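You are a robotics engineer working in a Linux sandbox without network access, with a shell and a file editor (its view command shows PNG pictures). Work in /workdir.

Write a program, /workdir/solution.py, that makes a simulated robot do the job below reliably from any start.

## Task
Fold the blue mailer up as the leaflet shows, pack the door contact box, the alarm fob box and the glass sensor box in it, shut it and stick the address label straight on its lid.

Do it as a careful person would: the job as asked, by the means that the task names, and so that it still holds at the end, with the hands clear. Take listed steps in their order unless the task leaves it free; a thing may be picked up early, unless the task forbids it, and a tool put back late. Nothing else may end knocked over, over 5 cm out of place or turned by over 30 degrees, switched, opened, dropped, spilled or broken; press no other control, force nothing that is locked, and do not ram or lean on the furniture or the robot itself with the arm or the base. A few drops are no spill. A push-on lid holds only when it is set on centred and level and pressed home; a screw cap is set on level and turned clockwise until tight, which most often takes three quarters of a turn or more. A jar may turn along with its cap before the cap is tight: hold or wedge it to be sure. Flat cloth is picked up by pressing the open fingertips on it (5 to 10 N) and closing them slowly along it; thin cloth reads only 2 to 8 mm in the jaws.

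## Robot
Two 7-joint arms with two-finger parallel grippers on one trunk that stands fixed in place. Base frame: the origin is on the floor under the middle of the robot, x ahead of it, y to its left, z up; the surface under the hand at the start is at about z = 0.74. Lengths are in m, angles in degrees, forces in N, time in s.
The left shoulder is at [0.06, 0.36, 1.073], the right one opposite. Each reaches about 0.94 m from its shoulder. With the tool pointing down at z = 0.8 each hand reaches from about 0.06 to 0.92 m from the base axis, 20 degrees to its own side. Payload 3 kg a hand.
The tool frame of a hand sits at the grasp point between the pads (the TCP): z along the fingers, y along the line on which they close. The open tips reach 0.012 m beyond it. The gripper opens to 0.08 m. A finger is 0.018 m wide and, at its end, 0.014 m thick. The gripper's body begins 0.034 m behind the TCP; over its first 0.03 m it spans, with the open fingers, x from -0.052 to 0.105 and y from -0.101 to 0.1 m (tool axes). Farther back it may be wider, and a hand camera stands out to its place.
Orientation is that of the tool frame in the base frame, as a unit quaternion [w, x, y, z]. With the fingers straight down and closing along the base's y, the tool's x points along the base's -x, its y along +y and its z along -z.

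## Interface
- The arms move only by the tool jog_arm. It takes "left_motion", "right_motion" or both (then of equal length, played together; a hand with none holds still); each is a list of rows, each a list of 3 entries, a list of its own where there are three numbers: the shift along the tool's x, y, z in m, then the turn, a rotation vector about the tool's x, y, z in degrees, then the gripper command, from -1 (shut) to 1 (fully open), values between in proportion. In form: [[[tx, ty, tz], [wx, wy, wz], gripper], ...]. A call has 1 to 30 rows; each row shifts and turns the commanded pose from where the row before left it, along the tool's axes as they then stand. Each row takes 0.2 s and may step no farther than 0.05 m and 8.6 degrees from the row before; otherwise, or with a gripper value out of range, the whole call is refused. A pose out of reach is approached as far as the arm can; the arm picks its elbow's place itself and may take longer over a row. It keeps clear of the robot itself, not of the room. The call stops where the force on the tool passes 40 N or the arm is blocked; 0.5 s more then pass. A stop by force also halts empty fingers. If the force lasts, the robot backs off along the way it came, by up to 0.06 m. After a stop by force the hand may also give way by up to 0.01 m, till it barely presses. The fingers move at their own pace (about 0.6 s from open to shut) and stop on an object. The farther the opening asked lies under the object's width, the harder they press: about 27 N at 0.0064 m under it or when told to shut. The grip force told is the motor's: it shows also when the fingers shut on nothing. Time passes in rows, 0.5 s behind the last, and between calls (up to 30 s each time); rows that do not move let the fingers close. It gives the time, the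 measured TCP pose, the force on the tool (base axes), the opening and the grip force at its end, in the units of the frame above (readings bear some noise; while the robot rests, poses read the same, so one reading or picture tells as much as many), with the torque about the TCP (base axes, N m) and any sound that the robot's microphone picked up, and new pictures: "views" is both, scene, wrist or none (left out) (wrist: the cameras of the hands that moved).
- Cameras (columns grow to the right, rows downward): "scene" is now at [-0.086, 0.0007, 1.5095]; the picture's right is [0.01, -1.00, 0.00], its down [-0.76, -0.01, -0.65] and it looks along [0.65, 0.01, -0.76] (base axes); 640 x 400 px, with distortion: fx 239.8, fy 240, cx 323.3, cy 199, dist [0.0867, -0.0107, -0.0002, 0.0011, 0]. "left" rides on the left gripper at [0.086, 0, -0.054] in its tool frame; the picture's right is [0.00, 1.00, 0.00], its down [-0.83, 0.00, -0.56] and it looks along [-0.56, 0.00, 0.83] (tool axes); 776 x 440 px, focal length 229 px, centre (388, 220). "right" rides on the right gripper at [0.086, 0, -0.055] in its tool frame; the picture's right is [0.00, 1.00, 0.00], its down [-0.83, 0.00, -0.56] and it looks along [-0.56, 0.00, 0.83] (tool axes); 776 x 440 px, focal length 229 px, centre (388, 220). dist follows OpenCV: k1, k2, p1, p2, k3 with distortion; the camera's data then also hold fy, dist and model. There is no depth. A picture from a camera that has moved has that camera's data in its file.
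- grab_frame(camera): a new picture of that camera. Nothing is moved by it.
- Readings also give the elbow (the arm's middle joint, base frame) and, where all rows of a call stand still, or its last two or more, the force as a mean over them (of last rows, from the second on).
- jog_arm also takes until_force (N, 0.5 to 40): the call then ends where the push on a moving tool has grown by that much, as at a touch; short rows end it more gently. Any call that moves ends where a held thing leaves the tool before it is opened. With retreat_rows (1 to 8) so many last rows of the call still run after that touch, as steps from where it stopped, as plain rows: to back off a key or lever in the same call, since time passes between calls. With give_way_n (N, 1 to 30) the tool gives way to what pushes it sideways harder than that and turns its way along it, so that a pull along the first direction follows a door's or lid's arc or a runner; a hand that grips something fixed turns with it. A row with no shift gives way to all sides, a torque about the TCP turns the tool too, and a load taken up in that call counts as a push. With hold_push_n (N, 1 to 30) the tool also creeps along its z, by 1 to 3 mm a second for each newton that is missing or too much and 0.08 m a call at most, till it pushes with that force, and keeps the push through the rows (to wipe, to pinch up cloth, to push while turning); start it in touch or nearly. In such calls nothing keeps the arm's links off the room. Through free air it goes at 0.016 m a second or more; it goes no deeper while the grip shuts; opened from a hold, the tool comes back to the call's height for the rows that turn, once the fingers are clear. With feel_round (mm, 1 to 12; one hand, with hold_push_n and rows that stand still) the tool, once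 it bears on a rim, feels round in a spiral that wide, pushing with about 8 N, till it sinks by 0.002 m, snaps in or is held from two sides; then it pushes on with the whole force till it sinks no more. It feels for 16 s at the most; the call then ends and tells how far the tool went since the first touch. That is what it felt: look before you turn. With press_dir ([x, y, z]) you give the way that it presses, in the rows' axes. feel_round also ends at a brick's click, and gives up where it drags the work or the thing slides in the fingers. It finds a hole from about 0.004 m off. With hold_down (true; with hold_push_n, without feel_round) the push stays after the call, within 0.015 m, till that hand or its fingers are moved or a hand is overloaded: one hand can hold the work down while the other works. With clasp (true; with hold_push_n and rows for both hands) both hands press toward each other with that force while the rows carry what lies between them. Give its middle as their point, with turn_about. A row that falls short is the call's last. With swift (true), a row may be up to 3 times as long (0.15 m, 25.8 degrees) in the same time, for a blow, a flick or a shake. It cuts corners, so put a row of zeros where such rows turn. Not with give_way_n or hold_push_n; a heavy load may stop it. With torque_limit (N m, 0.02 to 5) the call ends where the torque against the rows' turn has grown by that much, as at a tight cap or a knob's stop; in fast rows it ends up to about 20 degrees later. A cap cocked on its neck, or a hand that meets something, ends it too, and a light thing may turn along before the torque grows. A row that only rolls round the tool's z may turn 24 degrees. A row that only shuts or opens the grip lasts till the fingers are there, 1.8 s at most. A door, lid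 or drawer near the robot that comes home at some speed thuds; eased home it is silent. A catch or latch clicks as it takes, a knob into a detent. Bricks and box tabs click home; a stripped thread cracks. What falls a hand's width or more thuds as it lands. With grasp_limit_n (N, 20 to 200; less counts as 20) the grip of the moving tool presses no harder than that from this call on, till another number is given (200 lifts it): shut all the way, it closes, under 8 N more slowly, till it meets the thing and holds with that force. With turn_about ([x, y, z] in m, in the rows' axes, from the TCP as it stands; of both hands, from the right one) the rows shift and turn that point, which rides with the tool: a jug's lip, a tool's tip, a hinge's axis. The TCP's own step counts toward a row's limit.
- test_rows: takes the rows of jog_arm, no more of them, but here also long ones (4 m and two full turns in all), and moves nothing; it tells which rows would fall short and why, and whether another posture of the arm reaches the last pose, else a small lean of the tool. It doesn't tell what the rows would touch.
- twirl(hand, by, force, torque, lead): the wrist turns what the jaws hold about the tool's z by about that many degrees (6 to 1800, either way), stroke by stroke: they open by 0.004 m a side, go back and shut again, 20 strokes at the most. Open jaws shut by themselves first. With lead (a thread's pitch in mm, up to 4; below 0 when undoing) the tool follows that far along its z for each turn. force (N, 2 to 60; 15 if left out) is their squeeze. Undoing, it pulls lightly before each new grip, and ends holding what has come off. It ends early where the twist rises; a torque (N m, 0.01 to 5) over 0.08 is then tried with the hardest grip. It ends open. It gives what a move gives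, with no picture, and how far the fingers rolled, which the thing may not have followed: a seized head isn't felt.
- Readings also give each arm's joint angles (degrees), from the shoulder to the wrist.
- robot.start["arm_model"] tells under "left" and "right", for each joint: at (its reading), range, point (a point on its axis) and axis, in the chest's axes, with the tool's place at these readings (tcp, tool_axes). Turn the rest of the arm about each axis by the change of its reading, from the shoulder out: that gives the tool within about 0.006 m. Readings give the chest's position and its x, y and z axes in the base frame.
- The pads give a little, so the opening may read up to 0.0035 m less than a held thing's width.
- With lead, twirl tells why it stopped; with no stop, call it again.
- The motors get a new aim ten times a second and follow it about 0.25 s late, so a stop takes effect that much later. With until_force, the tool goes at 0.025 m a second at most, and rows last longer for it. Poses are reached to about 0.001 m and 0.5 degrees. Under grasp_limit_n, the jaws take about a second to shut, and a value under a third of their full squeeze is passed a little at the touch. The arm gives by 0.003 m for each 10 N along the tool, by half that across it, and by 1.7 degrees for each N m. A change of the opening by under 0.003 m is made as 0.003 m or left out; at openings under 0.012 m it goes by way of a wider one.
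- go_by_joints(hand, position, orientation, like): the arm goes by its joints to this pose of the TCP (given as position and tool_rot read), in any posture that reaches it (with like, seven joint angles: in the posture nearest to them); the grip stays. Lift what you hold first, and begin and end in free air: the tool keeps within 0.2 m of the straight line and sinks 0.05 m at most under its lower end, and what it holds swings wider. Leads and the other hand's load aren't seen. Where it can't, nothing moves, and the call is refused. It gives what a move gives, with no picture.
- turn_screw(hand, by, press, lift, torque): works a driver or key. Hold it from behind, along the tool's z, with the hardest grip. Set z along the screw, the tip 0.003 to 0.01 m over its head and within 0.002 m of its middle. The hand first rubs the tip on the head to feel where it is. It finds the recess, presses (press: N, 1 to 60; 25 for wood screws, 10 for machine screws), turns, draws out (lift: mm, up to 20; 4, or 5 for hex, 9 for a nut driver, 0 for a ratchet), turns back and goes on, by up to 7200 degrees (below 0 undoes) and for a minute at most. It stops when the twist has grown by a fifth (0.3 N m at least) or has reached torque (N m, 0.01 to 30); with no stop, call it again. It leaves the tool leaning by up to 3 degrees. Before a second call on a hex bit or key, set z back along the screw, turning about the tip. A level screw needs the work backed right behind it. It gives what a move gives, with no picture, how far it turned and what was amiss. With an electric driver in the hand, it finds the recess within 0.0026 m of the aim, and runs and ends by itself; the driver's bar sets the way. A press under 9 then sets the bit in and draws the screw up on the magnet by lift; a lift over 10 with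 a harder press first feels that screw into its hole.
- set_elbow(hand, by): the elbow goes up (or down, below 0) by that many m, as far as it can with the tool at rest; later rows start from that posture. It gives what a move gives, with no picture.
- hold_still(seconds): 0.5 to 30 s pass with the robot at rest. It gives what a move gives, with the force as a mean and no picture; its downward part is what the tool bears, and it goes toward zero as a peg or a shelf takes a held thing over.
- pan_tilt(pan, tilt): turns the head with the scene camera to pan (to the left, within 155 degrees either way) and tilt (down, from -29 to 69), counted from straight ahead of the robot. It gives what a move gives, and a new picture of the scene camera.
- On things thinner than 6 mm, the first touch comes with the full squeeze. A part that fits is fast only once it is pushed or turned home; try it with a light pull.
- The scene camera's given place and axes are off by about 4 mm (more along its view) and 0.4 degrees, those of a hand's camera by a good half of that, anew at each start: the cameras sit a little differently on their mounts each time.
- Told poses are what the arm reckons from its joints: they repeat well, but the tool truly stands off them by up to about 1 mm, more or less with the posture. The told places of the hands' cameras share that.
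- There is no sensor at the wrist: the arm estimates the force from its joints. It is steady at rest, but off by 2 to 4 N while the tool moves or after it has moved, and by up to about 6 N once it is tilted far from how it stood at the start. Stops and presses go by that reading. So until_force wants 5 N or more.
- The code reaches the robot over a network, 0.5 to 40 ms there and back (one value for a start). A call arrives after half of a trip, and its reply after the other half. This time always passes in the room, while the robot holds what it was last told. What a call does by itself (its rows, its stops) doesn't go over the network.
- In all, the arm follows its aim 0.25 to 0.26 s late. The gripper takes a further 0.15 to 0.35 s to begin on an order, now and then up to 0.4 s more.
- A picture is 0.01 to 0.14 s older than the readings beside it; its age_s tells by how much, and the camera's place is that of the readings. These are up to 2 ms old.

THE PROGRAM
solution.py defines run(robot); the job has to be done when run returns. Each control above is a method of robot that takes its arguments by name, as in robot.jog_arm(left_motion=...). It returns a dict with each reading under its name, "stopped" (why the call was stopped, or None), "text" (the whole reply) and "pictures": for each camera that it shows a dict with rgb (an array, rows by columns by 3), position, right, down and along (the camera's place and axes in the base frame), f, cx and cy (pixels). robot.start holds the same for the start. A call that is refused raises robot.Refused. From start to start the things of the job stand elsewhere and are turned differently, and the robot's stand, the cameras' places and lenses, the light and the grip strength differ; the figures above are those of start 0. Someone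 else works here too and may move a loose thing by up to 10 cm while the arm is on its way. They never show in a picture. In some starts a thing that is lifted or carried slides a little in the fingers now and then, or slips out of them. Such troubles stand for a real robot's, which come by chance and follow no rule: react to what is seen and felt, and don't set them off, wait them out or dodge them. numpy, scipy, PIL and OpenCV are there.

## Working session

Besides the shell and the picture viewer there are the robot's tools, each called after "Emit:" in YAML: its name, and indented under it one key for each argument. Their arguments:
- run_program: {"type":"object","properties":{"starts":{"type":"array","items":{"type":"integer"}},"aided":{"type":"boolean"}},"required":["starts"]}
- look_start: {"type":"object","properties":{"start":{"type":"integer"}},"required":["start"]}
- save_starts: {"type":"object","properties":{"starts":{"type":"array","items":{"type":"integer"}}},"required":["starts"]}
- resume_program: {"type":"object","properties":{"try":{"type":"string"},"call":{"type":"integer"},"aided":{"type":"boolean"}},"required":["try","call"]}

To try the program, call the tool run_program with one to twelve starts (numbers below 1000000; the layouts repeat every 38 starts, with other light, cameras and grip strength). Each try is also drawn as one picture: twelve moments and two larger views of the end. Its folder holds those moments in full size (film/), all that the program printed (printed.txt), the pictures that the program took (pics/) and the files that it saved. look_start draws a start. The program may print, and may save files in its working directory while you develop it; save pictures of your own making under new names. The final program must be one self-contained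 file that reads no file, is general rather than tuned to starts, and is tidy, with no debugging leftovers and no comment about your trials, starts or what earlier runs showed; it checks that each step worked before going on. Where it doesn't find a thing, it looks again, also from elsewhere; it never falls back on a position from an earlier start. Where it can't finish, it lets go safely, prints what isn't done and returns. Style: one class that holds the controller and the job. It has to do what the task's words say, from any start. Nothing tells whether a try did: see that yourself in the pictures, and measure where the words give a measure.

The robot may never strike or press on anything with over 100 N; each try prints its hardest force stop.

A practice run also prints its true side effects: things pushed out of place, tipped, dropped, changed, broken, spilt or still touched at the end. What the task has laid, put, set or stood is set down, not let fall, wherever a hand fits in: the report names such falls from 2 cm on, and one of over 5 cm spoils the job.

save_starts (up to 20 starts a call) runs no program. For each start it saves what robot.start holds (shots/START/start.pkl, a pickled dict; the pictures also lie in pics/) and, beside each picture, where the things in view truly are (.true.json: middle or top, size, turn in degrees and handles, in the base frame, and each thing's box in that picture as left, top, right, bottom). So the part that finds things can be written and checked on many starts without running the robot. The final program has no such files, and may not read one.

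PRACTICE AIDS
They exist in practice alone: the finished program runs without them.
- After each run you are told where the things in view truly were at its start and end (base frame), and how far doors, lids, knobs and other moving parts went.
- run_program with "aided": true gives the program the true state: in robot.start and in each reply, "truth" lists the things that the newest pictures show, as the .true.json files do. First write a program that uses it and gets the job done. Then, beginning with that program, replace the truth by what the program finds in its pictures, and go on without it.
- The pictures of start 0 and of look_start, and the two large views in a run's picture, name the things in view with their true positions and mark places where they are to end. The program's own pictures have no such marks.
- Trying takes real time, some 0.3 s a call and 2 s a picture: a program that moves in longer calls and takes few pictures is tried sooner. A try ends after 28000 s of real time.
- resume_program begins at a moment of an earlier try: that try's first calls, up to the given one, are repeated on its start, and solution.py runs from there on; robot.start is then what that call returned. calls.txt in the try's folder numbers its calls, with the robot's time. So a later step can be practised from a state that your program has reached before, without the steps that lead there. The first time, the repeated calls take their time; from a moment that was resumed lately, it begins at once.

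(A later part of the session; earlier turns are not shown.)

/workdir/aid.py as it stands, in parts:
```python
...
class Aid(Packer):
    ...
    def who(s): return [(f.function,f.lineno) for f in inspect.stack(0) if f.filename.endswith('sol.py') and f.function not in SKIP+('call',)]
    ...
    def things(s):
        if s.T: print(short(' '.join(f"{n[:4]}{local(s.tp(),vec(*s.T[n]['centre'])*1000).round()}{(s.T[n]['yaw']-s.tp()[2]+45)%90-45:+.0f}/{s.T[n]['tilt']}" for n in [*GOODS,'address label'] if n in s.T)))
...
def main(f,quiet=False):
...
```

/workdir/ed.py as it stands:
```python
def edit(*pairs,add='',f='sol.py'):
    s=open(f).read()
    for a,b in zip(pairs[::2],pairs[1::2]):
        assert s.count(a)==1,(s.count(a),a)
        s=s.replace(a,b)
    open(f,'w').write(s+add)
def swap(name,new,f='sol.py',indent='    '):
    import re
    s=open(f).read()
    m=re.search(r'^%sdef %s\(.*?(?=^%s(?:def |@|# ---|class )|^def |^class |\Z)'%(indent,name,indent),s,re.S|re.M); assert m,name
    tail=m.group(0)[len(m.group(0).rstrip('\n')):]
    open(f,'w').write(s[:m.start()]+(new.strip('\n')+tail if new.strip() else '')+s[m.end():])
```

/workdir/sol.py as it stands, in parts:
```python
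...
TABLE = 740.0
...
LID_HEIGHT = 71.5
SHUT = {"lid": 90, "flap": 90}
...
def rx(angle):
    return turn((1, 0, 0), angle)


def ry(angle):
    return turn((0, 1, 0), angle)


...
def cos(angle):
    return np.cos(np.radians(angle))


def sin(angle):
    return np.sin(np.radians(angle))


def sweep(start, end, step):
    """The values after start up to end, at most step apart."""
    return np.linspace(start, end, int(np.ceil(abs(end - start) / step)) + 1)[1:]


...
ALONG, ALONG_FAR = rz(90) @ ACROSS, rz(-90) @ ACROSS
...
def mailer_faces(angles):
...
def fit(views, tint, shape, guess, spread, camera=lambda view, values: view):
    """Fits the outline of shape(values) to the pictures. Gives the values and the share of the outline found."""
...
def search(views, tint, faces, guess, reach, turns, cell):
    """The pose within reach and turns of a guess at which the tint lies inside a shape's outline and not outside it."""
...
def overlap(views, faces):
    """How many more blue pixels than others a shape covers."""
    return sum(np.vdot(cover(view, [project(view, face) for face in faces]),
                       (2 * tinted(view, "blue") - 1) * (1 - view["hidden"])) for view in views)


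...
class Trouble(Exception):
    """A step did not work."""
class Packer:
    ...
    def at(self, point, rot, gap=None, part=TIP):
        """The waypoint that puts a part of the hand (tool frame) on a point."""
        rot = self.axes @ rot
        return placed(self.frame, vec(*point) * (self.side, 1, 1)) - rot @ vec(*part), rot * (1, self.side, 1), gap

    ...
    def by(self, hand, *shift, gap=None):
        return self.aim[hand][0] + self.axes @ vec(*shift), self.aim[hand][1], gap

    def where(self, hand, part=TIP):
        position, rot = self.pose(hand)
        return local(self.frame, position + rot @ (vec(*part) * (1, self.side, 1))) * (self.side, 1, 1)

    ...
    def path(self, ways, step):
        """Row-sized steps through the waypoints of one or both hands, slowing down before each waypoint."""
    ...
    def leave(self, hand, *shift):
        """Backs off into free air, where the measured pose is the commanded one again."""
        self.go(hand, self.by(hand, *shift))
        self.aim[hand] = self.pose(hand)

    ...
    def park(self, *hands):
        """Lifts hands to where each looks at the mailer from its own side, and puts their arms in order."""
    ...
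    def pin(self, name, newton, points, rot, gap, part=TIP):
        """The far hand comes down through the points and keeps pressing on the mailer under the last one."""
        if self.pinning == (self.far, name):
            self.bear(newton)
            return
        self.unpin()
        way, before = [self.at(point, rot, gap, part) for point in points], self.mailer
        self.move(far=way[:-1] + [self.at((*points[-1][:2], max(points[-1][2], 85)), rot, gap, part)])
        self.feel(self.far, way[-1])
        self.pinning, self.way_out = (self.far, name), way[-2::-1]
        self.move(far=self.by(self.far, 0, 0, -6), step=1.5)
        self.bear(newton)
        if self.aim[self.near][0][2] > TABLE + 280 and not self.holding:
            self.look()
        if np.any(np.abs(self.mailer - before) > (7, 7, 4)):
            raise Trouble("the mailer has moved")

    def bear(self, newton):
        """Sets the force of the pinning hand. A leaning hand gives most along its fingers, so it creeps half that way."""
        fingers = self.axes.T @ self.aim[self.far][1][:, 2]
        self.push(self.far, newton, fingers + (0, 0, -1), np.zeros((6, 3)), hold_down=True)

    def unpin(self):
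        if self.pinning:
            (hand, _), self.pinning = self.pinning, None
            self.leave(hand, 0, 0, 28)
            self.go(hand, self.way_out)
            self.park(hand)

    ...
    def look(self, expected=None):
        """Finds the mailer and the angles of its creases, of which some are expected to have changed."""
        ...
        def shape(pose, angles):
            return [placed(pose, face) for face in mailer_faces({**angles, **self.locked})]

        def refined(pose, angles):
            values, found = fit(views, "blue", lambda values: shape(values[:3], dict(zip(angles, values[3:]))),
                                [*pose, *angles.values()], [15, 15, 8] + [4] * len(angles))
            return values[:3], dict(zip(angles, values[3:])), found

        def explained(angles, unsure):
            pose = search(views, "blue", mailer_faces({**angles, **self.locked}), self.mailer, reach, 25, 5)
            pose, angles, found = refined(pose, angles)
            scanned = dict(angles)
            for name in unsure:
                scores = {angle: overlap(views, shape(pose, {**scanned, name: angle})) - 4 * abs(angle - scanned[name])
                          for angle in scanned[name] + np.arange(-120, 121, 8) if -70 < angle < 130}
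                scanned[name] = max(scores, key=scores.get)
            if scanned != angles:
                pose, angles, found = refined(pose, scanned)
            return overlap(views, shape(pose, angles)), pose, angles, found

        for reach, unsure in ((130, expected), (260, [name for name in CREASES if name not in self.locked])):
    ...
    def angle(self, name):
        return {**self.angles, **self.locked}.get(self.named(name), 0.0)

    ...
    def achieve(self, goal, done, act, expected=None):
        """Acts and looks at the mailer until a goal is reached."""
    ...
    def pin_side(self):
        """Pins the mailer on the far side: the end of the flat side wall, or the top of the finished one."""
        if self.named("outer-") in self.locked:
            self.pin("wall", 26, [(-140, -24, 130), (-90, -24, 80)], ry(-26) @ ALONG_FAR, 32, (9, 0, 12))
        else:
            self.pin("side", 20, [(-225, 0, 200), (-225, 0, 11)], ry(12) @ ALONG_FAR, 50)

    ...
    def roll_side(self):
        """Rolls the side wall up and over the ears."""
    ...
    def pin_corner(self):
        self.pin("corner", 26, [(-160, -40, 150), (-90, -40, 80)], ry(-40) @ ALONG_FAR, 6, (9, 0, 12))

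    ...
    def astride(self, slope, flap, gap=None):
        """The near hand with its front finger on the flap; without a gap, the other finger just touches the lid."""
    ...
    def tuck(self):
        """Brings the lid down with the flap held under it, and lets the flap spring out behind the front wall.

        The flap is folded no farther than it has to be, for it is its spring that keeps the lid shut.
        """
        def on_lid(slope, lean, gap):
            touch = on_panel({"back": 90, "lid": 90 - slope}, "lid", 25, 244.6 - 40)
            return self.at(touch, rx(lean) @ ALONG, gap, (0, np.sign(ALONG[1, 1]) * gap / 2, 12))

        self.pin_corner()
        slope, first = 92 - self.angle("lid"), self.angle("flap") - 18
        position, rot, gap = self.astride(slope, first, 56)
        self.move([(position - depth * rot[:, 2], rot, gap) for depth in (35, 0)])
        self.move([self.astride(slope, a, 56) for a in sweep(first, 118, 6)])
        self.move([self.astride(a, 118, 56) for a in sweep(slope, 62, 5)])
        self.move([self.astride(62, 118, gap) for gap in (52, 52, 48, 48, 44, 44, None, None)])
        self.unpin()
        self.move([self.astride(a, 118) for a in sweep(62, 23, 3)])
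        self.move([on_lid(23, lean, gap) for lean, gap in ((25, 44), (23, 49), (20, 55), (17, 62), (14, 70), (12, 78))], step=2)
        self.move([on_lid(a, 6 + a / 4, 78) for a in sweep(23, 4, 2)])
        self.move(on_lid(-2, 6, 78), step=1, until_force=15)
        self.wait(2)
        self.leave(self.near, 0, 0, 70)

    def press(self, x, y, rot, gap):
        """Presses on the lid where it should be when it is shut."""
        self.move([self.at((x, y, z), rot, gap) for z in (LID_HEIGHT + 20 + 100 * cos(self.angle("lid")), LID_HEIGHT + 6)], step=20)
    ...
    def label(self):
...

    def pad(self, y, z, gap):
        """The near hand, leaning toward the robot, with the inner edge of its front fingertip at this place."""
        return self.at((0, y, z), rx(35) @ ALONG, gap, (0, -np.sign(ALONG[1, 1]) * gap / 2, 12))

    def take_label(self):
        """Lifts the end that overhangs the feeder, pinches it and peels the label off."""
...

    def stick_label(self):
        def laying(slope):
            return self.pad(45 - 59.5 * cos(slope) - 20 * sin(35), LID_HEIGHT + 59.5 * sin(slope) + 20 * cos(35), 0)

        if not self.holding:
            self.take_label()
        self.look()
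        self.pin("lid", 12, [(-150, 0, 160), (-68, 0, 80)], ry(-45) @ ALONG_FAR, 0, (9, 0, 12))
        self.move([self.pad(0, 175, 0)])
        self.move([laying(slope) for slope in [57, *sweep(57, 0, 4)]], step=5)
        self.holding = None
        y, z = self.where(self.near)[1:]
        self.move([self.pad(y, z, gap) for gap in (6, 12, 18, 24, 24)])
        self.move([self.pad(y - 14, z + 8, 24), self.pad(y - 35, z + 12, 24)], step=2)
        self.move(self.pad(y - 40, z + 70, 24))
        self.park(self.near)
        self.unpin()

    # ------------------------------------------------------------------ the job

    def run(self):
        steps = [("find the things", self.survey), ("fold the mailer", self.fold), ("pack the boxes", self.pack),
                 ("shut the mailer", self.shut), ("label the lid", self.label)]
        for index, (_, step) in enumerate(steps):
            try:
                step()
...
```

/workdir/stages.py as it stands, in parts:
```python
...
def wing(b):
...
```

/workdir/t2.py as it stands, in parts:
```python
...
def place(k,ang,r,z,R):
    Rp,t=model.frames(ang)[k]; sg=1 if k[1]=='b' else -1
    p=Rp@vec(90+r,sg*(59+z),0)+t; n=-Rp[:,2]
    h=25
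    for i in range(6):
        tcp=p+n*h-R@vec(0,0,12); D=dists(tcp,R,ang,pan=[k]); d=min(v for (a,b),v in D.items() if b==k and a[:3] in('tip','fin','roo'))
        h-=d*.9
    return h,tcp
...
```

View /workdir/v.png

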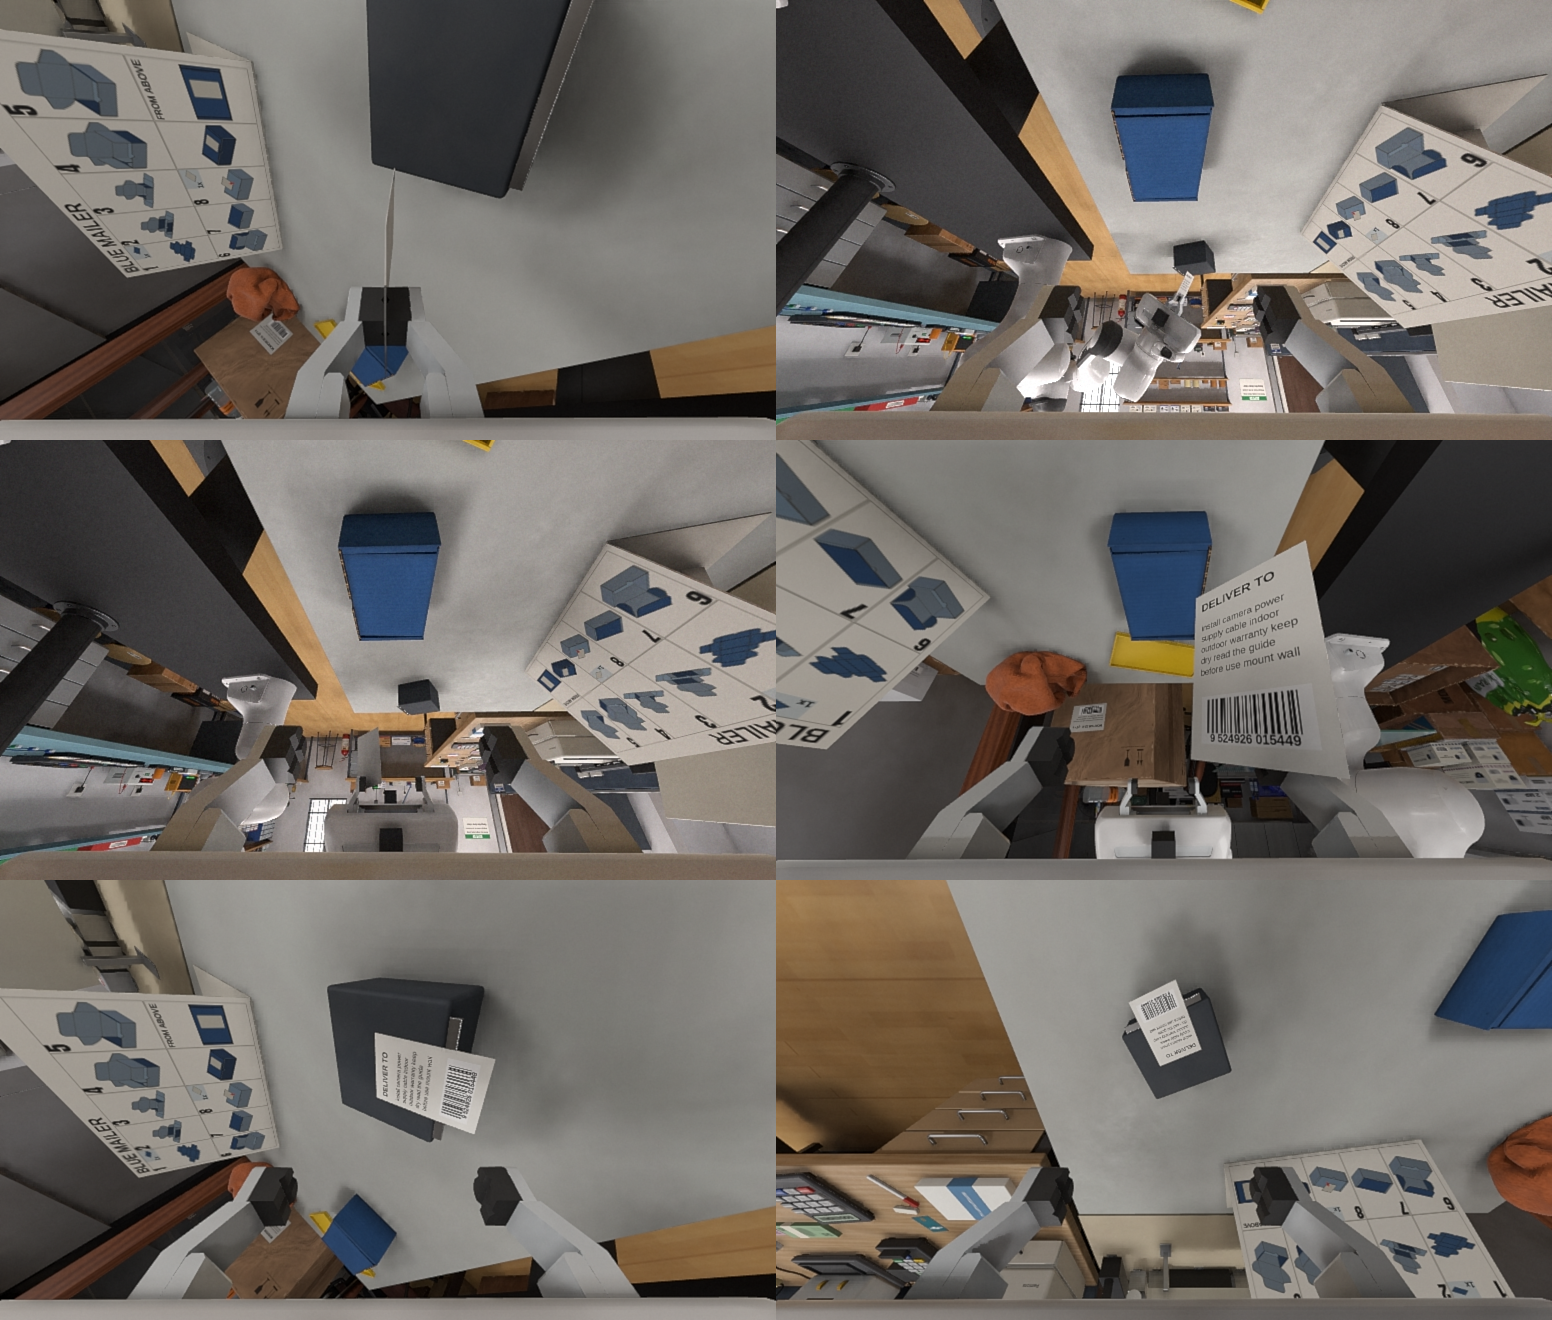

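```bash
cd /workdir && cat model.py | head -70; cat sim.py
```

```text
from lib import *
def sym(h): return h+[(-x,y) for x,y in h[::-1]]
def mir(p): return [(-x,y) for x,y in p[::-1]]
EAR=[(90,62),(141,62.5),(145,66),(145,112),(120,126),(90,128)]
RIGHT={'o':[(93.2,-60),(164.3,-60),(164.3,60),(93.2,60)],'t':[(164.3,-56),(171.1,-56),(171.1,56),(164.3,56)],
 'i':[(171.1,-56),(241,-53),(241,53),(171.1,56)],'b':EAR,'f':[(x,-y) for x,y in EAR[::-1]],
 'w':[(82,134),(95,136),(108,142),(120,151),(132,164),(144.5,182),(144.5,217),(82,239)]}
PAN={'0':(None,None,None,sym([(93.2,-59),(93.2,59)])),
 'F':('0',(0,-59),(-1,0),sym([(0,-118),(7.5,-121),(11,-129),(90,-129),(90,-59)])[:-1]),
 'B':('0',(0,59),(1,0),sym([(90,59),(90,130)])),
 'L':('B',(0,130),(1,0),sym([(82.5,130),(82.5,245)])),
 'T':('L',(0,244.6),(1,0),sym([(77.5,244.6),(77.5,292),(75,301),(68,308),(58,310.5)]))}
for S,s in (('R',1),('L',-1)):
    for k,par,x in (('o','0',93.2),('t',S+'o',164.3),('i',S+'t',171.1),('f','F',89.9),('b','B',89.9),('w','L',82)):
        PAN[S+k]=(par,(s*x,0),(0,-s),RIGHT[k] if s>0 else mir(RIGHT[k]))
def frames(ang):
    """flat (x,y,z) -> folded, mm"""
    T={'0':(np.eye(3),np.zeros(3))}
    for k,(par,piv,ax,_) in PAN.items():
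        if par is None: continue
        R=Rot.from_rotvec(V(*ax,0)*ang.get(k,0),degrees=True).as_matrix(); c=V(*piv,1.5)
        Rp,tp=T[par]; T[k]=(Rp@R,Rp@(c-R@c)+tp)
    return T
def on(ang,k,x,y,z=0):
    R,t=frames(ang)[k]; return R@V(x,y,z)+t
def _fill(poly,st=3):
    P=np.array(poly,np.float32); lo,hi=P.min(0),P.max(0)
    G=[(x,y) for x in np.arange(lo[0],hi[0],st) for y in np.arange(lo[1],hi[1],st) if cv2.pointPolygonTest(P,(float(x),float(y)),False)>0]
    for a,b in zip(P,np.roll(P,-1,0)):
        G+=list(np.linspace(a,b,int(np.linalg.norm(b-a)/2)+2))
    return np.c_[np.array(G),np.full(len(G),1.5)]
FILL={k:_fill(v[3]) for k,v in PAN.items()}
def parts(w):
    h=w/2; c,s=np.cos(np.radians(34)),np.sin(np.radians(34))
    P={'body':((0,0,-66),(28,101,31),np.eye(3)),'rear':((-42,0,-68),(14,21,18),np.eye(3)),'cam':((95,0,-68),(21,21,12),ry(-34)),
       'arm':((55,0,-86),(32,10,5),ry(-20)),'wrist':((0,0,-180),(46,46,75),np.eye(3))}
    for n,g in (('+',1),('-',-1)):
        P['tip'+n]=((0,g*(h+7),2.5),(9,7,9.5),np.eye(3)); P['fin'+n]=((0,g*(h+15),-16),(10,4,11),rx(g*30)); P['root'+n]=((0,g*(h+17),-30),(10.5,8,6),np.eye(3))
    return P
def _surf(c,e,R):
    G=np.stack(np.meshgrid(*[np.linspace(-1,1,max(2,int(x/3))) for x in e]),-1).reshape(-1,3)
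    G=G[np.abs(G).max(1)>.999]*e; return G@R.T+c
def dist(pts,c,e,R):
    q=np.abs((pts-c)@R)-e
    return (np.linalg.norm(np.maximum(q,0),axis=1)+np.minimum(q.max(1),0)).min()
def boxes(tcp,R,w): return {n:(tcp+R@V(*c),V(*e),R@Q) for n,(c,e,Q) in parts(w).items()}
def clear(hands,ang,lim=5,skip=()):
    """hands: {name:(tcp mm,R,w mm)} in the mailer frame"""
    T=frames(ang); out=[]; B={h:boxes(*v) for h,v in hands.items()}
    for h,bx in B.items():
        for n,b in bx.items():
            z=b[0][2]-np.abs(b[2][2])@b[1]
            if z<lim: out.append(f'{h}.{n}/tab {z:.0f}')
            for k in PAN:
                d=dist(FILL[k]@T[k][0].T+T[k][1],*b)-1.5
                if d<lim: out.append(f'{h}.{n}/{k} {d:.0f}')
    if len(B)==2:
        a,b=B.values(); best=min((dist(_surf(*x),*y),n,m) for n,x in a.items() for m,y in b.items())
        if best[0]<40: out.append('HANDS %.0f %s/%s'%best)
    return ', '.join(o for o in out if not any(k in o for k in skip))
"""Kinematic dry run of the program: joint margins, arm-arm distance, hand against feeder / tray."""
import pickle,inspect,sys,arm,model,lay,lib
from sol import *
import sol
from aid import SH
np.set_printoptions(suppress=True,precision=0,linewidth=200)
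STEPS=('survey','carry','raise_front','take_wing','raise_back','fold_ear','upright','roll_side','pick','put','fold_wing','bend_flap','tuck','press_lid','take_label','stick_label','label')
def surf(w):
    return np.concatenate([model._surf(vec(*c),vec(*e),R)[::7] for n,(c,e,R) in model.parts(w).items()]+[vec(*itertools.product(*zip(-vec(*e),vec(*e))))@R.T+c for c,e,R in model.parts(w).values()])
SURF={w:surf(w) for w in (0,20,40,60,80)}
def seg(a,b,c,d):
    t=np.linspace(0,1,8)[:,None]; return np.linalg.norm((a+(b-a)*t)[:,None]-(c+(d-c)*t)[None],axis=2).min()
class Bot:
    class Refused(Exception): pass
    def __init__(s):
        s.start=pickle.load(open('/workdir/shots/37/start.pkl','rb')); s.q={h:vec(*s.start[h+'_joint angles']) for h in HANDS}; s.w={h:80. for h in HANDS}
        s.aim={h:arm.fk(h,s.q[h])[:2] for h in HANDS}; s.t=0; s.rec=[]; s.start=s.reply(); s.err={h:0 for h in HANDS}
    def reply(s):
        r={'text':'','stopped':None,'clock':s.t}
        for h in HANDS:
            p,R=s.aim[h]; r.update({h+'_position':p,h+'_tool_rot':lib.mq(R),h+'_width':s.w[h]/1000,h+'_contact_force':[0,0,0],h+'_joint angles':s.q[h]})
        return r
    def tag(s):
        f=sys._getframe(); names=[]
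        while f: 
            if f.f_code.co_filename.endswith('sol.py'): names.append((f.f_code.co_name,f.f_lineno,f.f_locals.get('wall')))
            f=f.f_back
        st=next((n+(w[0] if isinstance(w,str) else '') for n,_,w in names if n in STEPS),'look')
        sub=next(((n,l) for n,l,_ in names if n not in('call','feel','bear','move','go','leave','grip','withdraw','push')),('',0))
        return st,sub
    def jog_arm(s,left_motion=None,right_motion=None,**o):
        M={h:m for h,m in zip(HANDS,(left_motion,right_motion)) if m}; tag=s.tag()
        for i in range(len(next(iter(M.values())))):
            for h,m in M.items():
                t,w,g=m[i]; p,R=s.aim[h]; n=1+int(max(np.linalg.norm(t)/.02,np.linalg.norm(w)/4))
                assert np.linalg.norm(t)<.0501 and np.linalg.norm(w)<8.6
                for k in range(1,n+1):
                    P,Q=p+R@vec(*t)*k/n,R@turn(w,k/n); s.q[h],e,_=arm.ik(h,P,Q,s.q[h],2 if k==n else 1)
                if e>1: s.q[h],e,_=arm.ik(h,P,Q,s.q[h],25)
                s.aim[h]=(P,Q); s.w[h]=(g+1)*40; s.err[h]=e
            s.t+=.2; s.rec.append((tag,s.b.side,s.b.mailer.copy(),{h:(s.aim[h],s.w[h],s.q[h],s.err[h]) for h in HANDS},list(M),{**s.b.angles,**s.b.locked}))
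        s.t+=.5; r=s.reply()
        if tag[1][0] in('latch','press') and tag[0]=='roll_side': r['text']='heard click'
        return r
    def go_by_joints(s,hand,position,orientation,like):
        q=vec(*like); p0,R0,*_=arm.fk(hand,q); p,R=vec(*position),lib.qm(orientation); rv=cv2.Rodrigues(R0.T@R)[0].ravel()
        for k in np.linspace(0,1,12)[1:]: q,e,_=arm.ik(hand,p0+(p-p0)*k,R0@cv2.Rodrigues(rv*k)[0],q,2)
        for k in range(40): q,e,_=arm.ik(hand,p,R,q,2,{**arm.PAR,'k':.2,'rest':vec(*like)})
        s.err[hand]=e
        s.q[hand]=q; s.aim[hand]=(p,R); s.t+=2; return s.reply()
    def hold_still(s,seconds): s.t+=seconds; return s.reply()
EDGE=pickle.load(open('/workdir/edges.pkl','rb'))
def layout(n):
    T=lay.things(n); P=lambda n:vec(T[n]['centre'][0]*1000,T[n]['centre'][1]*1000,T[n]['yaw'])
    L={k:P(k) for k in T if 'centre' in T[k] and 'yaw' in T[k]}; lab=L.get('address label',vec(530,-400,-90)); L['address label']=lab
    L.setdefault('yellow pick tray',L['alarm fob box'])
    L['edge']=EDGE[n]
    L['feeder']=vec(*placed(lab,(0,38,0))[:2],lab[2]); return L
sol.locate=lambda v,t,f,g,*a:g
class Dry(Packer):
    def __init__(s,L):
        s.L=L; r=Bot(); r.b=s; super().__init__(r); s.packed=set(); s.labelled=False; s.carries=[]
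    def survey(s):
        s.frame=vec(500,0,SQUARE); s.move(s.at((170,0,310),ACROSS,80),s.at((-170,0,310),ACROSS,80))
        s.frame=s.mailer=s.L['blue mailer']; s.tray=s.L['yellow pick tray']; s.feeder=s.L['feeder']
        reach=placed(s.mailer,np.concatenate(mailer_faces({})))[:,0]; s.free_span=s.L['edge'],reach.max(); s.park(*HANDS)
    def look(s,expected=None):
        s.park(*s.free_hands); s.angles.update({s.named(k):v for k,v in (expected or {}).items()}); s.frame=s.mailer
    def carry(s,goal): s.carries.append(goal[:2]); super().carry(goal)
    def find(s,hand,name,tint,faces,guess,reach,turns,cell,views=()):
        if not views: s.go(hand,(placed((*guess[:2],0),(0,0,310)),rz(SQUARE)@ACROSS,80))
        if 'label' in name: return s.L['address label']
        p=s.L[name[4:]].copy(); p[2]=(p[2]-90-guess[2]+90)%180-90+guess[2]; return p
    def view(s,hand): return {'white':np.zeros((9,9),np.float32),'position':vec(0,0,0),'axes':np.eye(3),'f':1,'centre':vec(0,0)}
    def width(s,h): return max(s.now[h+'_width']*1000,3)
    def check_grip(s,n): pass
    def put(s,n): super().put(n); s.packed.add(n)
    def is_packed(s,n): return n in s.packed
    def stick_label(s): super().stick_label(); s.labelled=True
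    def is_labelled(s): return s.labelled
    def move(s,near=None,far=None,step=40.,**o):
        if 'until_force' in o and sys._getframe(1).f_code.co_name=='peel':
            super().move(s.by(s.near,0,0,-4) if o['until_force']==5 else near[0]); return True
        return super().move(near,far,step,**o)
def body(h,q):
    p,R,P,A=arm.fk(h,q); return [(P[3],P[4],.062),(P[4],P[6],.055),(P[6],p-R[:,2]*.1,.05),(p-R[:,2]*.066-R[:,1]*.075,p-R[:,2]*.066+R[:,1]*.075,.036),(p-R[:,2]*.066,p-R[:,2]*.066+R[:,0]*.095,.025),(p-R[:,2]*.04,p,.02)]
def report(b,show=None):
    out={}
    for k,(tag,side,m,H,moved,ang) in enumerate(b.robot.rec):
        def put(kind,v,info=''):
            key=(tag[0]+'+-'[side<0],kind)
            if key not in out or v<out[key][0]: out[key]=(v,info,tag[1])
        for h in moved:
            (p,R),w,q,e=H[h]; mg=np.minimum(q-arm.RG[:,0],arm.RG[:,1]-q)
            if k: put('v'+h[0],-np.abs(q-b.robot.rec[k-1][3][h][2]).max()*(tag==b.robot.rec[k-1][0] and tag[1][0]!='park'))
            put('m'+h[0],mg.min()-e*(e>1),f'@{mg.argmin()+1}'+(str(q) if show else ''))
            if p[2]<.74+.22 and k%2==0:
                pts=p*1000+SURF[int(round(w/20))*20]@R.T; z=pts[:,2]-740
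                if (z<84).any() and tag[0]!='take_label': put('feeder',distance_to(pts[z<84],b.feeder,FEEDER),h[0])
                hi=16 if len(ang)>17 and 'flap' in ang or tag[0]=='fold_wing' else 27
                if (z<hi).any() and tag[0]!='pick': put('tray',distance_to(pts[z<hi],b.tray,TRAY),h[0])
                if tag[0] not in('pick','take_label'): put('far',b.free_span[1]-np.r_[0,pts[z<230,0]].max(),h[0])
        if k%3==0 and np.linalg.norm(H['left'][0][0]-H['right'][0][0])<.4:
            A,B=[body(h,H[h][2]) for h in HANDS]
            d=min((1000*(seg(a[0],a[1],c[0],c[1])-a[2]-c[2]),i,j) for i,a in enumerate(A) for j,c in enumerate(B)); put('arms',d[0],f'{d[1]}{d[2]}')
    return out
LIM={'vl':-30,'vr':-30,'ml':-1,'mr':-1,'feeder':12,'tray':8,'arms':25,'far':-15}
def dry(n,L=None,job=None,show=None,lim=LIM):
    b=Dry(L or layout(n)); o=''
    try: (job or (lambda b:(b.survey(),b.fold(),b.pack(),b.shut(),b.label())))(b)
    except Trouble as e: o='TROUBLE '+str(e)
    R=report(b,show)
    return f"{n} {b.L['blue mailer']} {' '.join(map(str,b.carries))} {b.robot.t:.0f}s {o} | "+'; '.join(f"{k[0]} {k[1]} {v[0]:.0f}_{v[1]}:{v[2][1]}" for k,v in R.items() if v[0]<lim[k[1]]),b
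def one(n): return dry(n)[0]
if __name__=='__main__':
    from multiprocessing import Pool
    for o in Pool(2).imap(one,[int(a) for a in sys.argv[1:]] or range(38)): print(o.replace('.','').replace('[ ','[').replace('  ',' '),flush=True)
```

```bash
cd /workdir && cp sol.py sol_072.py && cat > e73.py <<'E'
from ed import *
edit('''        if np.any(np.abs(self.mailer - before) > (7, 7, 4)):
            raise Trouble("the mailer has moved")
''','''        if not self.pinning or np.any(np.abs(self.mailer - before) > (7, 7, 4)):
            raise Trouble("the mailer has moved")
''',
'''        self.bear(newton)
        if self.aim[self.near][0][2] > TABLE + 280''','''        self.bear(newton)
        if self.where(self.far, part)[2] < points[-1][2] - 18:
            raise Trouble("the finger has slipped off the mailer")
        if self.aim[self.near][0][2] > TABLE + 280''',
'''            self.pin("wall", 26, [(-140, -24, 130), (-90, -24, 80)], ry(-26) @ ALONG_FAR, 32, (9, 0, 12))''',
'''            self.pin("wall", 26, [(-140, -24, 130), (-93, -24, 81)], ry(-26) @ ALONG_FAR, 32)''',
'''        self.pin("corner", 26, [(-160, -40, 150), (-90, -40, 80)], ry(-40) @ ALONG_FAR, 6, (9, 0, 12))''',
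'''        """Presses on the outer edge of the far wall, leaning out of the way of the lid and its wing."""
        self.pin("corner", 26, [(-165, -40, 150), (-94.5, -40, 80)], ry(-42) @ ALONG_FAR, 6)''',
'''        self.unpin()
        self.move([self.astride(a, 118) for a in sweep(62, 23, 3)])''','''        self.move([self.astride(a, 118) for a in sweep(62, 23, 3)])''',
'''        self.leave(self.near, 0, 0, 70)

''','''        self.leave(self.near, 0, 0, 70)
        self.unpin()

''',
'''        def refined(pose, angles):
            values, found = fit(views, "blue", lambda values: shape(values[:3], dict(zip(angles, values[3:]))),
                                [*pose, *angles.values()], [15, 15, 8] + [4] * len(angles))
            return values[:3], dict(zip(angles, values[3:])), found
''','''        def refined(pose, angles):
            values, found = fit(views, "blue", lambda values: shape(values[:3], dict(zip(angles, values[3:]))),
                                [*pose, *angles.values()], [15, 15, 8] + [4] * len(angles))
            pose, angles = values[:3], dict(zip(angles, values[3:]))
            return overlap(views, shape(pose, angles)), pose, angles, found
''',
'''            pose = search(views, "blue", mailer_faces({**angles, **self.locked}), self.mailer, reach, 25, 5)
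            pose, angles, found = refined(pose, angles)
''','''            rough = search(views, "blue", mailer_faces({**angles, **self.locked}), self.mailer, reach, reach // 26 * 5, 5)
            _, pose, angles, _ = best = max((refined(pose, angles) for pose in (self.mailer, rough)), key=lambda fit: fit[0])
''',
'''            if scanned != angles:
                pose, angles, found = refined(pose, scanned)
            return overlap(views, shape(pose, angles)), pose, angles, found
''','''            return best if scanned == angles else refined(pose, scanned)
''',
'''    def pad(self, y, z, gap):
        """The near hand, leaning toward the robot, with the inner edge of its front fingertip at this place."""
        return self.at((0, y, z), rx(35) @ ALONG, gap, (0, -np.sign(ALONG[1, 1]) * gap / 2, 12))
''','''    def pad(self, y, z, gap, lean=35):
        """The near hand, leaning toward the robot, with the inner edge of its front fingertip at this place."""
        return self.at((0, y, z), rx(lean) @ ALONG, gap, (0, -np.sign(ALONG[1, 1]) * gap / 2, 12))
''')
swap('stick_label','''
    def stick_label(self):
        """Lays the label down from its free end. The rear finger holds it there while the front one peels off its glue."""
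        def laying(slope):
            return self.pad(45 - 59.5 * cos(slope) - 20 * sin(35), LID_HEIGHT + 59.5 * sin(slope) + 20 * cos(35), 0)

        def heel(y, z, gap):
            return self.at((0, y, z), rx(-10) @ ALONG, gap, (0, np.sign(ALONG[1, 1]) * (gap / 2 + 14), 12))

        if not self.holding:
            self.take_label()
        self.look()
        self.pin_corner()
        self.move([self.pad(0, 175, 0)])
        self.move([laying(slope) for slope in [57, *sweep(57, 0, 4)]], step=5)
        self.holding = None
        y, z = self.where(self.near)[1:]
        self.move([self.pad(y, z, gap) for gap in (6, 12, 18, 24, 32, 40)])
        self.move([self.pad(y, z, 40, lean) for lean in sweep(35, -10, 4)])
        self.move(heel(y + 53, LID_HEIGHT - 3.5, 40), step=1)
        self.move([heel(y + 53, LID_HEIGHT - 3.5, gap) for gap in [*sweep(40, 80, 3), 80, 80]])
        self.move([self.by(self.near, 0, -8, 8), self.by(self.near, 0, -20, 70)], step=10)
        self.park(self.near)
        self.unpin()
''')
E
python3 e73.py && cat > solution.py <<'E'
import sys; sys.path.insert(0,'/workdir')
from aid import *
def job(b):
    print('n',b.n)
    if b.n==426:
        b.trace=('stick_label',); mv=b.move
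        def move(*a,**k):
            r=mv(*a,**k)
            if b.who()[0][0]=='stick_label': b.robot.grab_frame(camera='right'); b.things()
            return r
        b.move=move; b.label()
    elif b.n==184:
        b.trace=('roll_side',); b.chunk=4; b.side=-1; b.pinning=b.pinning; b.roll_side()
    else:
        b.trace=('tuck',); b.side=-1
        b.achieve("tuck the flap in", lambda: b.angle("lid") > 55 and b.angle("flap") > 82, b.tuck, SHUT)
        b.label()
run=main(job)
E
python3 sim.py 24 26 21 | cut -c1-600
```

```text
24 [391  45 -113] [371 50] [451 60] [464 185] 920s | raise_front+ arms 2_43:823; fold_earb+ arms 23_53:915; fold_wing+ far -30_r:1074; fold_wing- far -34_l:1074; tuck- far -52_l:1125
26 [452  10 -133] [394 -30] [474 -50] [464 80] 932s | raise_front+ arms 2_43:823; carry- vr -40_:568; fold_earb+ arms 25_53:917; tuck- far -30_l:1125
21 [370 -11 -80] [355  0] [475  5] [466 125] 924s | raise_front- arms 1_34:823; raise_front- vl -37_:821; fold_earb+ arms 25_53:917; fold_wing+ far -47_r:1074; fold_wing- far -51_l:1074; bend_flap- far -29_l:1096; tuck- far -69_l:1125
```

Emit:
resume_program:
  try: "072_start96"
  call: 184
  aided: true

```text
start 96: the program ran to its end; ended at 665 s after 81 calls; force stops 0; side effects: post box right inner is still touched; picture: runs/073_start96/film.png
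truly, at the start (base frame, m): blue mailer middle [0.535, 0.03, 0.741], turned -110.0 degrees; door contact box middle [0.527, 0.359, 0.753], turned 14.0 degrees; blue mailer inside top [0.539, 0.029, 0.743], turned -110.0 degrees; alarm fob box middle [0.504, 0.434, 0.752], turned 17.0 degrees; glass sensor box middle [0.481, 0.508, 0.753], turned 20.0 degrees; address label middle [0.562, -0.26, 0.815], turned -107.0 degrees; yellow pick tray middle [0.504, 0.434, 0.746], turned 17.0 degrees; blue mailer right outer wall middle [0.492, -0.091, 0.741], turned to -0.0 degrees (shut 90.0, open 0.0); blue mailer right back ear middle [0.584, -0.111, 0.741], turned to 0.0 degrees (shut 90.0, open 0.0); blue mailer right wall top middle [0.479, -0.128, 0.741], turned to 0.0 degrees (shut 90.0, open 0.0); blue mailer right inner wall middle [0.466, -0.164, 0.741], turned to 0.0 degrees (shut 90.0, open 0.0); label feeder middle [0.598, -0.271, 0.777], turned -107.0 degrees; blue mailer back wall middle [0.625, -0.002, 0.741], turned to -0.0 degrees (shut 90.0, open 0.0); blue mailer right front ear middle [0.408, -0.048, 0.741], turned to -0.0 degrees (shut 90.0, open 0.0); blue mailer right lid wing middle [0.675, -0.135, 0.741], turned to 0.0 degrees (shut 90.0, open 0.0); blue mailer left inner wall middle [0.605, 0.224, 0.741], turned to 0.0 degrees (shut 90.0, open 0.0)
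truly, at the end (base frame, m): blue mailer middle [0.419, -0.011, 0.742], turned -91.0 degrees; door contact box middle [0.527, 0.359, 0.753], turned 14.0 degrees; blue mailer inside top [0.423, -0.011, 0.743], turned -91.0 degrees; alarm fob box middle [0.504, 0.434, 0.752], turned 17.0 degrees; glass sensor box middle [0.481, 0.508, 0.753], turned 20.0 degrees; address label middle [0.562, -0.26, 0.815], turned -107.0 degrees; blue mailer right inner wall middle [0.415, -0.217, 0.741], turned to 0.1 degrees (shut 90.0, open 0.0); blue mailer left wall top middle [0.421, 0.079, 0.813], turned to 79.0 degrees (shut 90.0, open 0.0); blue mailer right wall top middle [0.416, -0.179, 0.741], turned to -0.1 degrees (shut 90.0, open 0.0); blue mailer left inner wall middle [0.421, 0.075, 0.779], turned to 100.4 degrees (shut 90.0, open 0.0); blue mailer left outer wall middle [0.421, 0.082, 0.777], turned to 89.7 degrees (shut 90.0, open 0.0); blue mailer left back ear middle [0.455, 0.078, 0.777], turned to 89.5 degrees (shut 90.0, open 0.0); blue mailer left front ear middle [0.387, 0.08, 0.777], turned to 89.5 degrees (shut 90.0, open 0.0); blue mailer left lid wing middle [0.505, 0.096, 0.866], turned to -4.1 degrees (shut 90.0, open 0.0); blue mailer right outer wall middle [0.417, -0.14, 0.742], turned to -0.1 degrees (shut 90.0, open 0.0); blue mailer lid middle [0.501, -0.013, 0.866], turned to -18.6 degrees (shut 90.0, open 0.0)
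truly, parts that move: blue mailer right outer wall turns from 90 (shut) to 0 (open) degrees: -0 at the start, -1.8 to 1.2 on the way, -0.1 at the end; blue mailer right back ear turns from 90 (shut) to 0 (open) degrees: 0 at the start, -25.2 to 0.5 on the way, -9 at the end; blue mailer right wall top turns from 90 (shut) to 0 (open) degrees: 0 at the start, -0.7 to 0.4 on the way, -0.1 at the end; blue mailer right inner wall turns from 90 (shut) to 0 (open) degrees: 0 at the start, -0.5 to 0.9 on the way, 0.1 at the end; blue mailer back wall turns from 90 (shut) to 0 (open) degrees: -0 at the start, -0.8 to 88.7 on the way, 87.8 at the end; blue mailer right front ear turns from 90 (shut) to 0 (open) degrees: -0 at the start, -27.9 to -0 on the way, -11.9 at the end; blue mailer right lid wing turns from 90 (shut) to 0 (open) degrees: 0 at the start, 0 to 0.5 on the way, 0.5 at the end; blue mailer left inner wall turns from 90 (shut) to 0 (open) degrees: 0 at the start, 0 to 125.7 on the way, 100.4 at the end
resumed 184 5294.0 _5293
n 184
roll_side:950 c191 [Rb-9 B77 Li41 Lf88 Lo5 Lt10 Lb90 L-18 Lw-4] M[1.7 -0.2 -0.1] l[220.7 1.1 53.2] f[0 0 1] w0 r[-223.6 -0.5 5.1] f[-4 -2 21] w50
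roll_side:951 c192 [Li63 Lo3 Lt13] M[1.7 -0.2 -0.1] l[194.8 0.9 49.8] f[5 -1 1] w0
roll_side:951 c193 [Li89 Lo0 Lt11] M[1.7 -0.2 -0.1] l[177.7 0.8 44.9] f[2 -2 1] w0
roll_side:951 c194 [Li91 Lt6] M[1.7 -0.2 -0.1] l[184 1 19.1] f[4 1 4] w0
roll_side:952 c195 [Lo11 Lt9] M[1.7 -0.2 -0.1] l[178.1 0.9 33.8] f[3 -1 -1] w0
roll_side:952 c196 [Lo21] M[1.7 -0.2 -0.1] l[169.2 1 47.5] f[4 0 -1] w0
roll_side:952 c197 [Li88 Lo35] M[1.7 -0.2 -0.1] l[157.4 0.8 59.9] f[4 -1 2] w0
roll_side:952 c198 [Li86 Lo48] M[1.7 -0.2 -0.1] l[143.1 0.6 69.7] f[4 -1 0] w0
roll_side:952 c199 [Lo57] M[1.7 -0.2 -0.1] l[131 0.6 74] f[2 -1 0] w0
roll_side:953 c200 [] M[1.7 -0.2 -0.1] l[131.2 0.6 73.9] f[3 -1 -1] w0 r[-223.5 -0.5 5.2] f[-3 0 13] w50
roll_side:954 c201 [Li76 Lo65 Lt7] M[1.7 -0.2 -0.1] l[139.8 0.5 64.3] f[0 -1 3] w45
roll_side:954 c202 [Li60 Lo82 Lt4] M[1.7 -0.2 -0.1] l[103.8 1.2 72.5] f[2 1 -1] w58
roll_side:954 c203 [Li65 Lo88] M[1.7 -0.2 -0.1] l[85.6 0.8 74] f[0 0 1] w62
roll_side:954 c204 [Li80 Lf98 Lo91 Lt7 Lb93] M[1.7 -0.2 -0.1] l[69.2 1.2 66.9] f[3 -1 1] w62
roll_side:954 c205 [Li93 Lf102 Lt9 Lb94] M[1.7 0.8 -0.1] l[69.8 0.9 58.3] f[3 -1 2] w55 r[-223.7 -0.6 5.2] f[-3 1 13] w50
roll_side:954 c206 [Li107 Lf110 Lb97] M[1.7 -0.2 -0.1] l[72.5 1.2 51.6] f[5 2 4] w47
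roll_side:954 c207 [Li121 Lf105 Lt2] M[1.7 -0.2 -0.1] l[74 1.3 50.8] f[0 -9 31] w42
roll_side:954 c208 [Li126 Lf91 Lt26 Lb90] M[1.7 -0.2 -0.1] l[82.9 1.8 39] f[-1 -5 16] w26 r[-223.8 -0.6 5.2] f[-3 1 13] w50
   >> 259 [('latch', 977)] heard: click, click
roll_side:957 c262 [B88 Li100 Lt79 F88] M[-0.3 0.7 -0.1] l[89.5 -0.3 30.5] f[1 -2 -1] w29 r[-224.7 -0.7 4.7] f[-6 -1 14] w50
roll_side:957 c263 [] M[-0.3 0.7 -0.1] l[89.6 -0.3 30.5] f[1 -2 -1] w29
roll_side:957 c264 [] M[-0.3 0.7 -0.1] l[89.6 -0.3 30.5] f[1 -2 -1] w29
roll_side:958 c265 [] M[-0.3 0.7 -0.1] l[89.6 -0.2 99.7] f[0 -2 -1] w29
door[-372 102 13]+15/0 alar[-446 77 12]+18/0 glas[-520 53 13]+21/0 addr[246 147 75]-16/0
end 265 665
```

Emit:
resume_program:
  try: "072_start97"
  call: 371
  aided: true

```text
start 97: the program ran to its end; ended at 1210 s after 121 calls; force stops 1, the hardest at 42 N; side effects: none; picture: runs/074_start97/film.png
truly, at the start (base frame, m): blue mailer middle [0.37, -0.011, 0.741], turned -80.0 degrees; door contact box middle [0.486, 0.494, 0.753], turned 133.0 degrees; blue mailer inside top [0.374, -0.01, 0.743], turned -80.0 degrees; alarm fob box middle [0.432, 0.438, 0.752], turned 136.0 degrees; glass sensor box middle [0.379, 0.381, 0.753], turned 140.0 degrees; address label middle [0.465, -0.321, 0.815], turned -116.0 degrees; yellow pick tray middle [0.432, 0.438, 0.746], turned 136.0 degrees; blue mailer left inner wall middle [0.333, 0.192, 0.741], turned to 0.0 degrees (shut 90.0, open 0.0); blue mailer right back ear middle [0.483, -0.109, 0.741], turned to 0.0 degrees (shut 90.0, open 0.0); blue mailer back wall middle [0.463, 0.006, 0.741], turned to -0.0 degrees (shut 90.0, open 0.0); blue mailer left wall top middle [0.34, 0.154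, 0.741], turned to 0.0 degrees (shut 90.0, open 0.0); blue mailer right lid wing middle [0.574, -0.084, 0.741], turned to 0.0 degrees (shut 90.0, open 0.0); blue mailer lid middle [0.555, 0.023, 0.741], turned to -0.0 degrees (shut 90.0, open 0.0); blue mailer right outer wall middle [0.393, -0.138, 0.741], turned to -0.0 degrees (shut 90.0, open 0.0); blue mailer left back ear middle [0.441, 0.12, 0.741], turned to 0.0 degrees (shut 90.0, open 0.0); blue mailer right wall top middle [0.4, -0.176, 0.741], turned to 0.0 degrees (shut 90.0, open 0.0)
truly, at the end (base frame, m): address label middle [0.427, 0.127, 0.819], turned -81.0 degrees; blue mailer right wall top middle [0.436, 0.039, 0.812], turned to 93.8 degrees (shut 90.0, open 0.0); blue mailer left wall top middle [0.405, 0.216, 0.813], turned to 85.2 degrees (shut 90.0, open 0.0); blue mailer right lid wing middle [0.433, 0.046, 0.792], turned to 89.0 degrees (shut 90.0, open 0.0); blue mailer left lid wing middle [0.405, 0.209, 0.792], turned to 89.1 degrees (shut 90.0, open 0.0); blue mailer lid middle [0.422, 0.128, 0.818], turned to 83.5 degrees (shut 90.0, open 0.0); blue mailer right outer wall middle [0.437, 0.036, 0.777], turned to 89.6 degrees (shut 90.0, open 0.0); blue mailer left outer wall middle [0.405, 0.22, 0.777], turned to 89.6 degrees (shut 90.0, open 0.0); blue mailer right inner wall middle [0.436, 0.043, 0.777], turned to 85.6 degrees (shut 90.0, open 0.0); blue mailer left inner wall middle [0.406, 0.213, 0.778], turned to 94.2 degrees (shut 90.0, open 0.0); blue mailer tuck flap middle [0.366, 0.118, 0.792], turned to 95.5 degrees (shut 90.0, open 0.0); blue mailer back wall middle [0.479, 0.138, 0.777], turned to 90.8 degrees (shut 90.0, open 0.0); blue mailer front wall middle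 [0.362, 0.117, 0.777], turned to 89.4 degrees (shut 90.0, open 0.0); yellow pick tray middle [0.432, 0.438, 0.746], turned 136.0 degrees; label feeder middle [0.499, -0.337, 0.777], turned -116.0 degrees
truly, parts that move: blue mailer left inner wall turns from 90 (shut) to 0 (open) degrees: 0 at the start, 0 to 124.5 on the way, 94.2 at the end; blue mailer right back ear turns from 90 (shut) to 0 (open) degrees: 0 at the start, -28.8 to 154.5 on the way, 89.5 at the end; blue mailer back wall turns from 90 (shut) to 0 (open) degrees: -0 at the start, -0 to 91.1 on the way, 90.8 at the end; blue mailer left wall top turns from 90 (shut) to 0 (open) degrees: 0 at the start, 0 to 90.3 on the way, 85.2 at the end; blue mailer right lid wing turns from 90 (shut) to 0 (open) degrees: 0 at the start, 0 to 158.4 on the way, 89 at the end; blue mailer lid turns from 90 (shut) to 0 (open) degrees: -0 at the start, -67.1 to 91.5 on the way, 83.5 at the end; blue mailer right outer wall turns from 90 (shut) to 0 (open) degrees: -0 at the start, -3 to 90.5 on the way, 89.6 at the end; blue mailer left back ear turns from 90 (shut) to 0 (open) degrees: 0 at the start, -28.8 to 157.7 on the way, 89.5 at the end
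5 -39.6 64.2] f[1 -1 -1] w6
Could not tuck the flap in at this try: stopped in row 13 (left hand): the force on the tool passed its limit at 42 N (the readings are from after the stop); the commanded pose is now the measured one
at c380 [] M[5.2 26.1 -15.4] l[26.7 -6.8 136.7] f[1 2 5] w38
   ~ l.body/L -2, l.body/T -1, l.tip+/L -2, l.tip-/T 2, r.body/Rw -7, r.rear/Rw -3, r.fin+/F 2, r.fin+/Rt 4, r.fin+/Ri 4, r.tip-/Rt 0, r.tip-/Ri 0, r.fin-/Ro 4, r.fin-/Rt -1, r.fin-/Ri -1, r.root-/Rw 2 l[30,0,-4,153,-11,20,-53] r[45,25,4,129,107,23,-144]
L c391 0.85 e[-1.6 0.8 0.3] L5/0 T115/84 Rt80/94 Ri100/85 Lt80/85 Li100/94
tuck:1125 c398 [L2 T95] M[-0.5 0.3 0.1] l[25.2 48.6 174.6] f[1 -1 2] w58 r[-91.8 -39 74.5] f[-4 -5 26] w7
tuck:1126 c399 [T117] M[-0.5 0.3 0.1] l[25.1 52.4 162.9] f[1 -1 3] w58 r[-91.7 -39 74.5] f[-4 -5 26] w7
tuck:1127 c400 [L21 T115] M[-0.5 0.3 0.1] l[26 13.8 143.9] f[2 0 3] w58 r[-91.8 -38.9 74.4] f[-4 -5 25] w7
tuck:1128 c401 [L26 T120] M[0.5 0.1 0.1] l[26 5.5 145.3] f[0 1 2] w38 r[-91.8 -38.8 74.4] f[-4 -5 26] w7
tuck:1129 c402 [Rw89 L65] M[0.5 0.1 0.1] l[25.3 -28.4 96.1] f[1 0 2] w37 r[-91.7 -38.7 74.4] f[-4 -4 25] w7
tuck:1130 c403 [T106] M[0.5 0.1 0.1] l[26.4 -46.6 95.2] f[1 3 2] w78 r[-91.7 -38.6 74.3] f[-4 -4 25] w7
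tuck:1131 c404 [L84 T95] M[0.5 0.1 0.1] l[26.1 -53.9 75.1] f[1 1 4] w78
tuck:1132 c405 [L91 T88] M[0.5 0.1 0.1] l[26.1 -54.3 66.9] f[2 0 3] w77
tuck:1134 c407 [] M[0.5 0.1 0.1] l[26 -55 136.7] f[1 2 0] w78 r[-91.7 -38.5 74.2] f[-3 -4 25] w7
L c415 0.71 e[-0.9 0.3 -0.1] L98/91 T90/89 Rt80/94 Ri100/86 Lt80/85 Li100/94
A addre c420 [466 -318 -116] e[-2.9 -0.2 0.5]
L stick_label c427 1.00 e[-1 -0.8 -1] L99/91 Rt80/94 Ri100/86 Lt80/85 Li100/94
L label c445 0.78 e[-0.7 -0.3 -0] L100/91 Rt80/94 Ri100/86 Lt80/85 Li100/94
L label c459 0.79 e[-1.6 -0.6 -0.7] L84/84 T90/95 Rt80/94 Ri100/86 Lt80/85 Li100/94
L label c467 0.82 e[-2.4 -0.4 -0.8] L84/83 T90/96 Rt80/94 Ri100/86 Lt80/85 Li100/94
L label c475 0.71 e[-0.4 0.2 0] L86/85 T90/94 Rt80/94 Ri100/86 Lt80/85 Li100/94
L label c484 0.73 e[-0.8 -0.1 -0.1] L86/85 T90/94 Rt80/94 Ri100/86 Lt80/85 Li100/94
L label c492 0.76 e[-1.1 -0.6 -0.4] L84/84 T90/96 Rt80/94 Ri100/86 Lt80/85 Li100/94
TROUBLE could not fold the crease lid [101, 17, 1154, 722, 711]
at c492 [L84 T96] M[-1.1 -0.6 -0.4] r[151.7 0.5 300.3] f[0 1 0] w79 l[-143.7 35.1 300.5] f[0 1 0] w80
   ~  l[15,-33,-12,156,23,52,-89] r[45,-9,-9,136,30,46,-84]
door[-52 7 12]+0/0 alar[45 7 11]+0/0 glas[-7 6 12]-1/0 addr[2 6 79]-1/6
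end 492 1210
```

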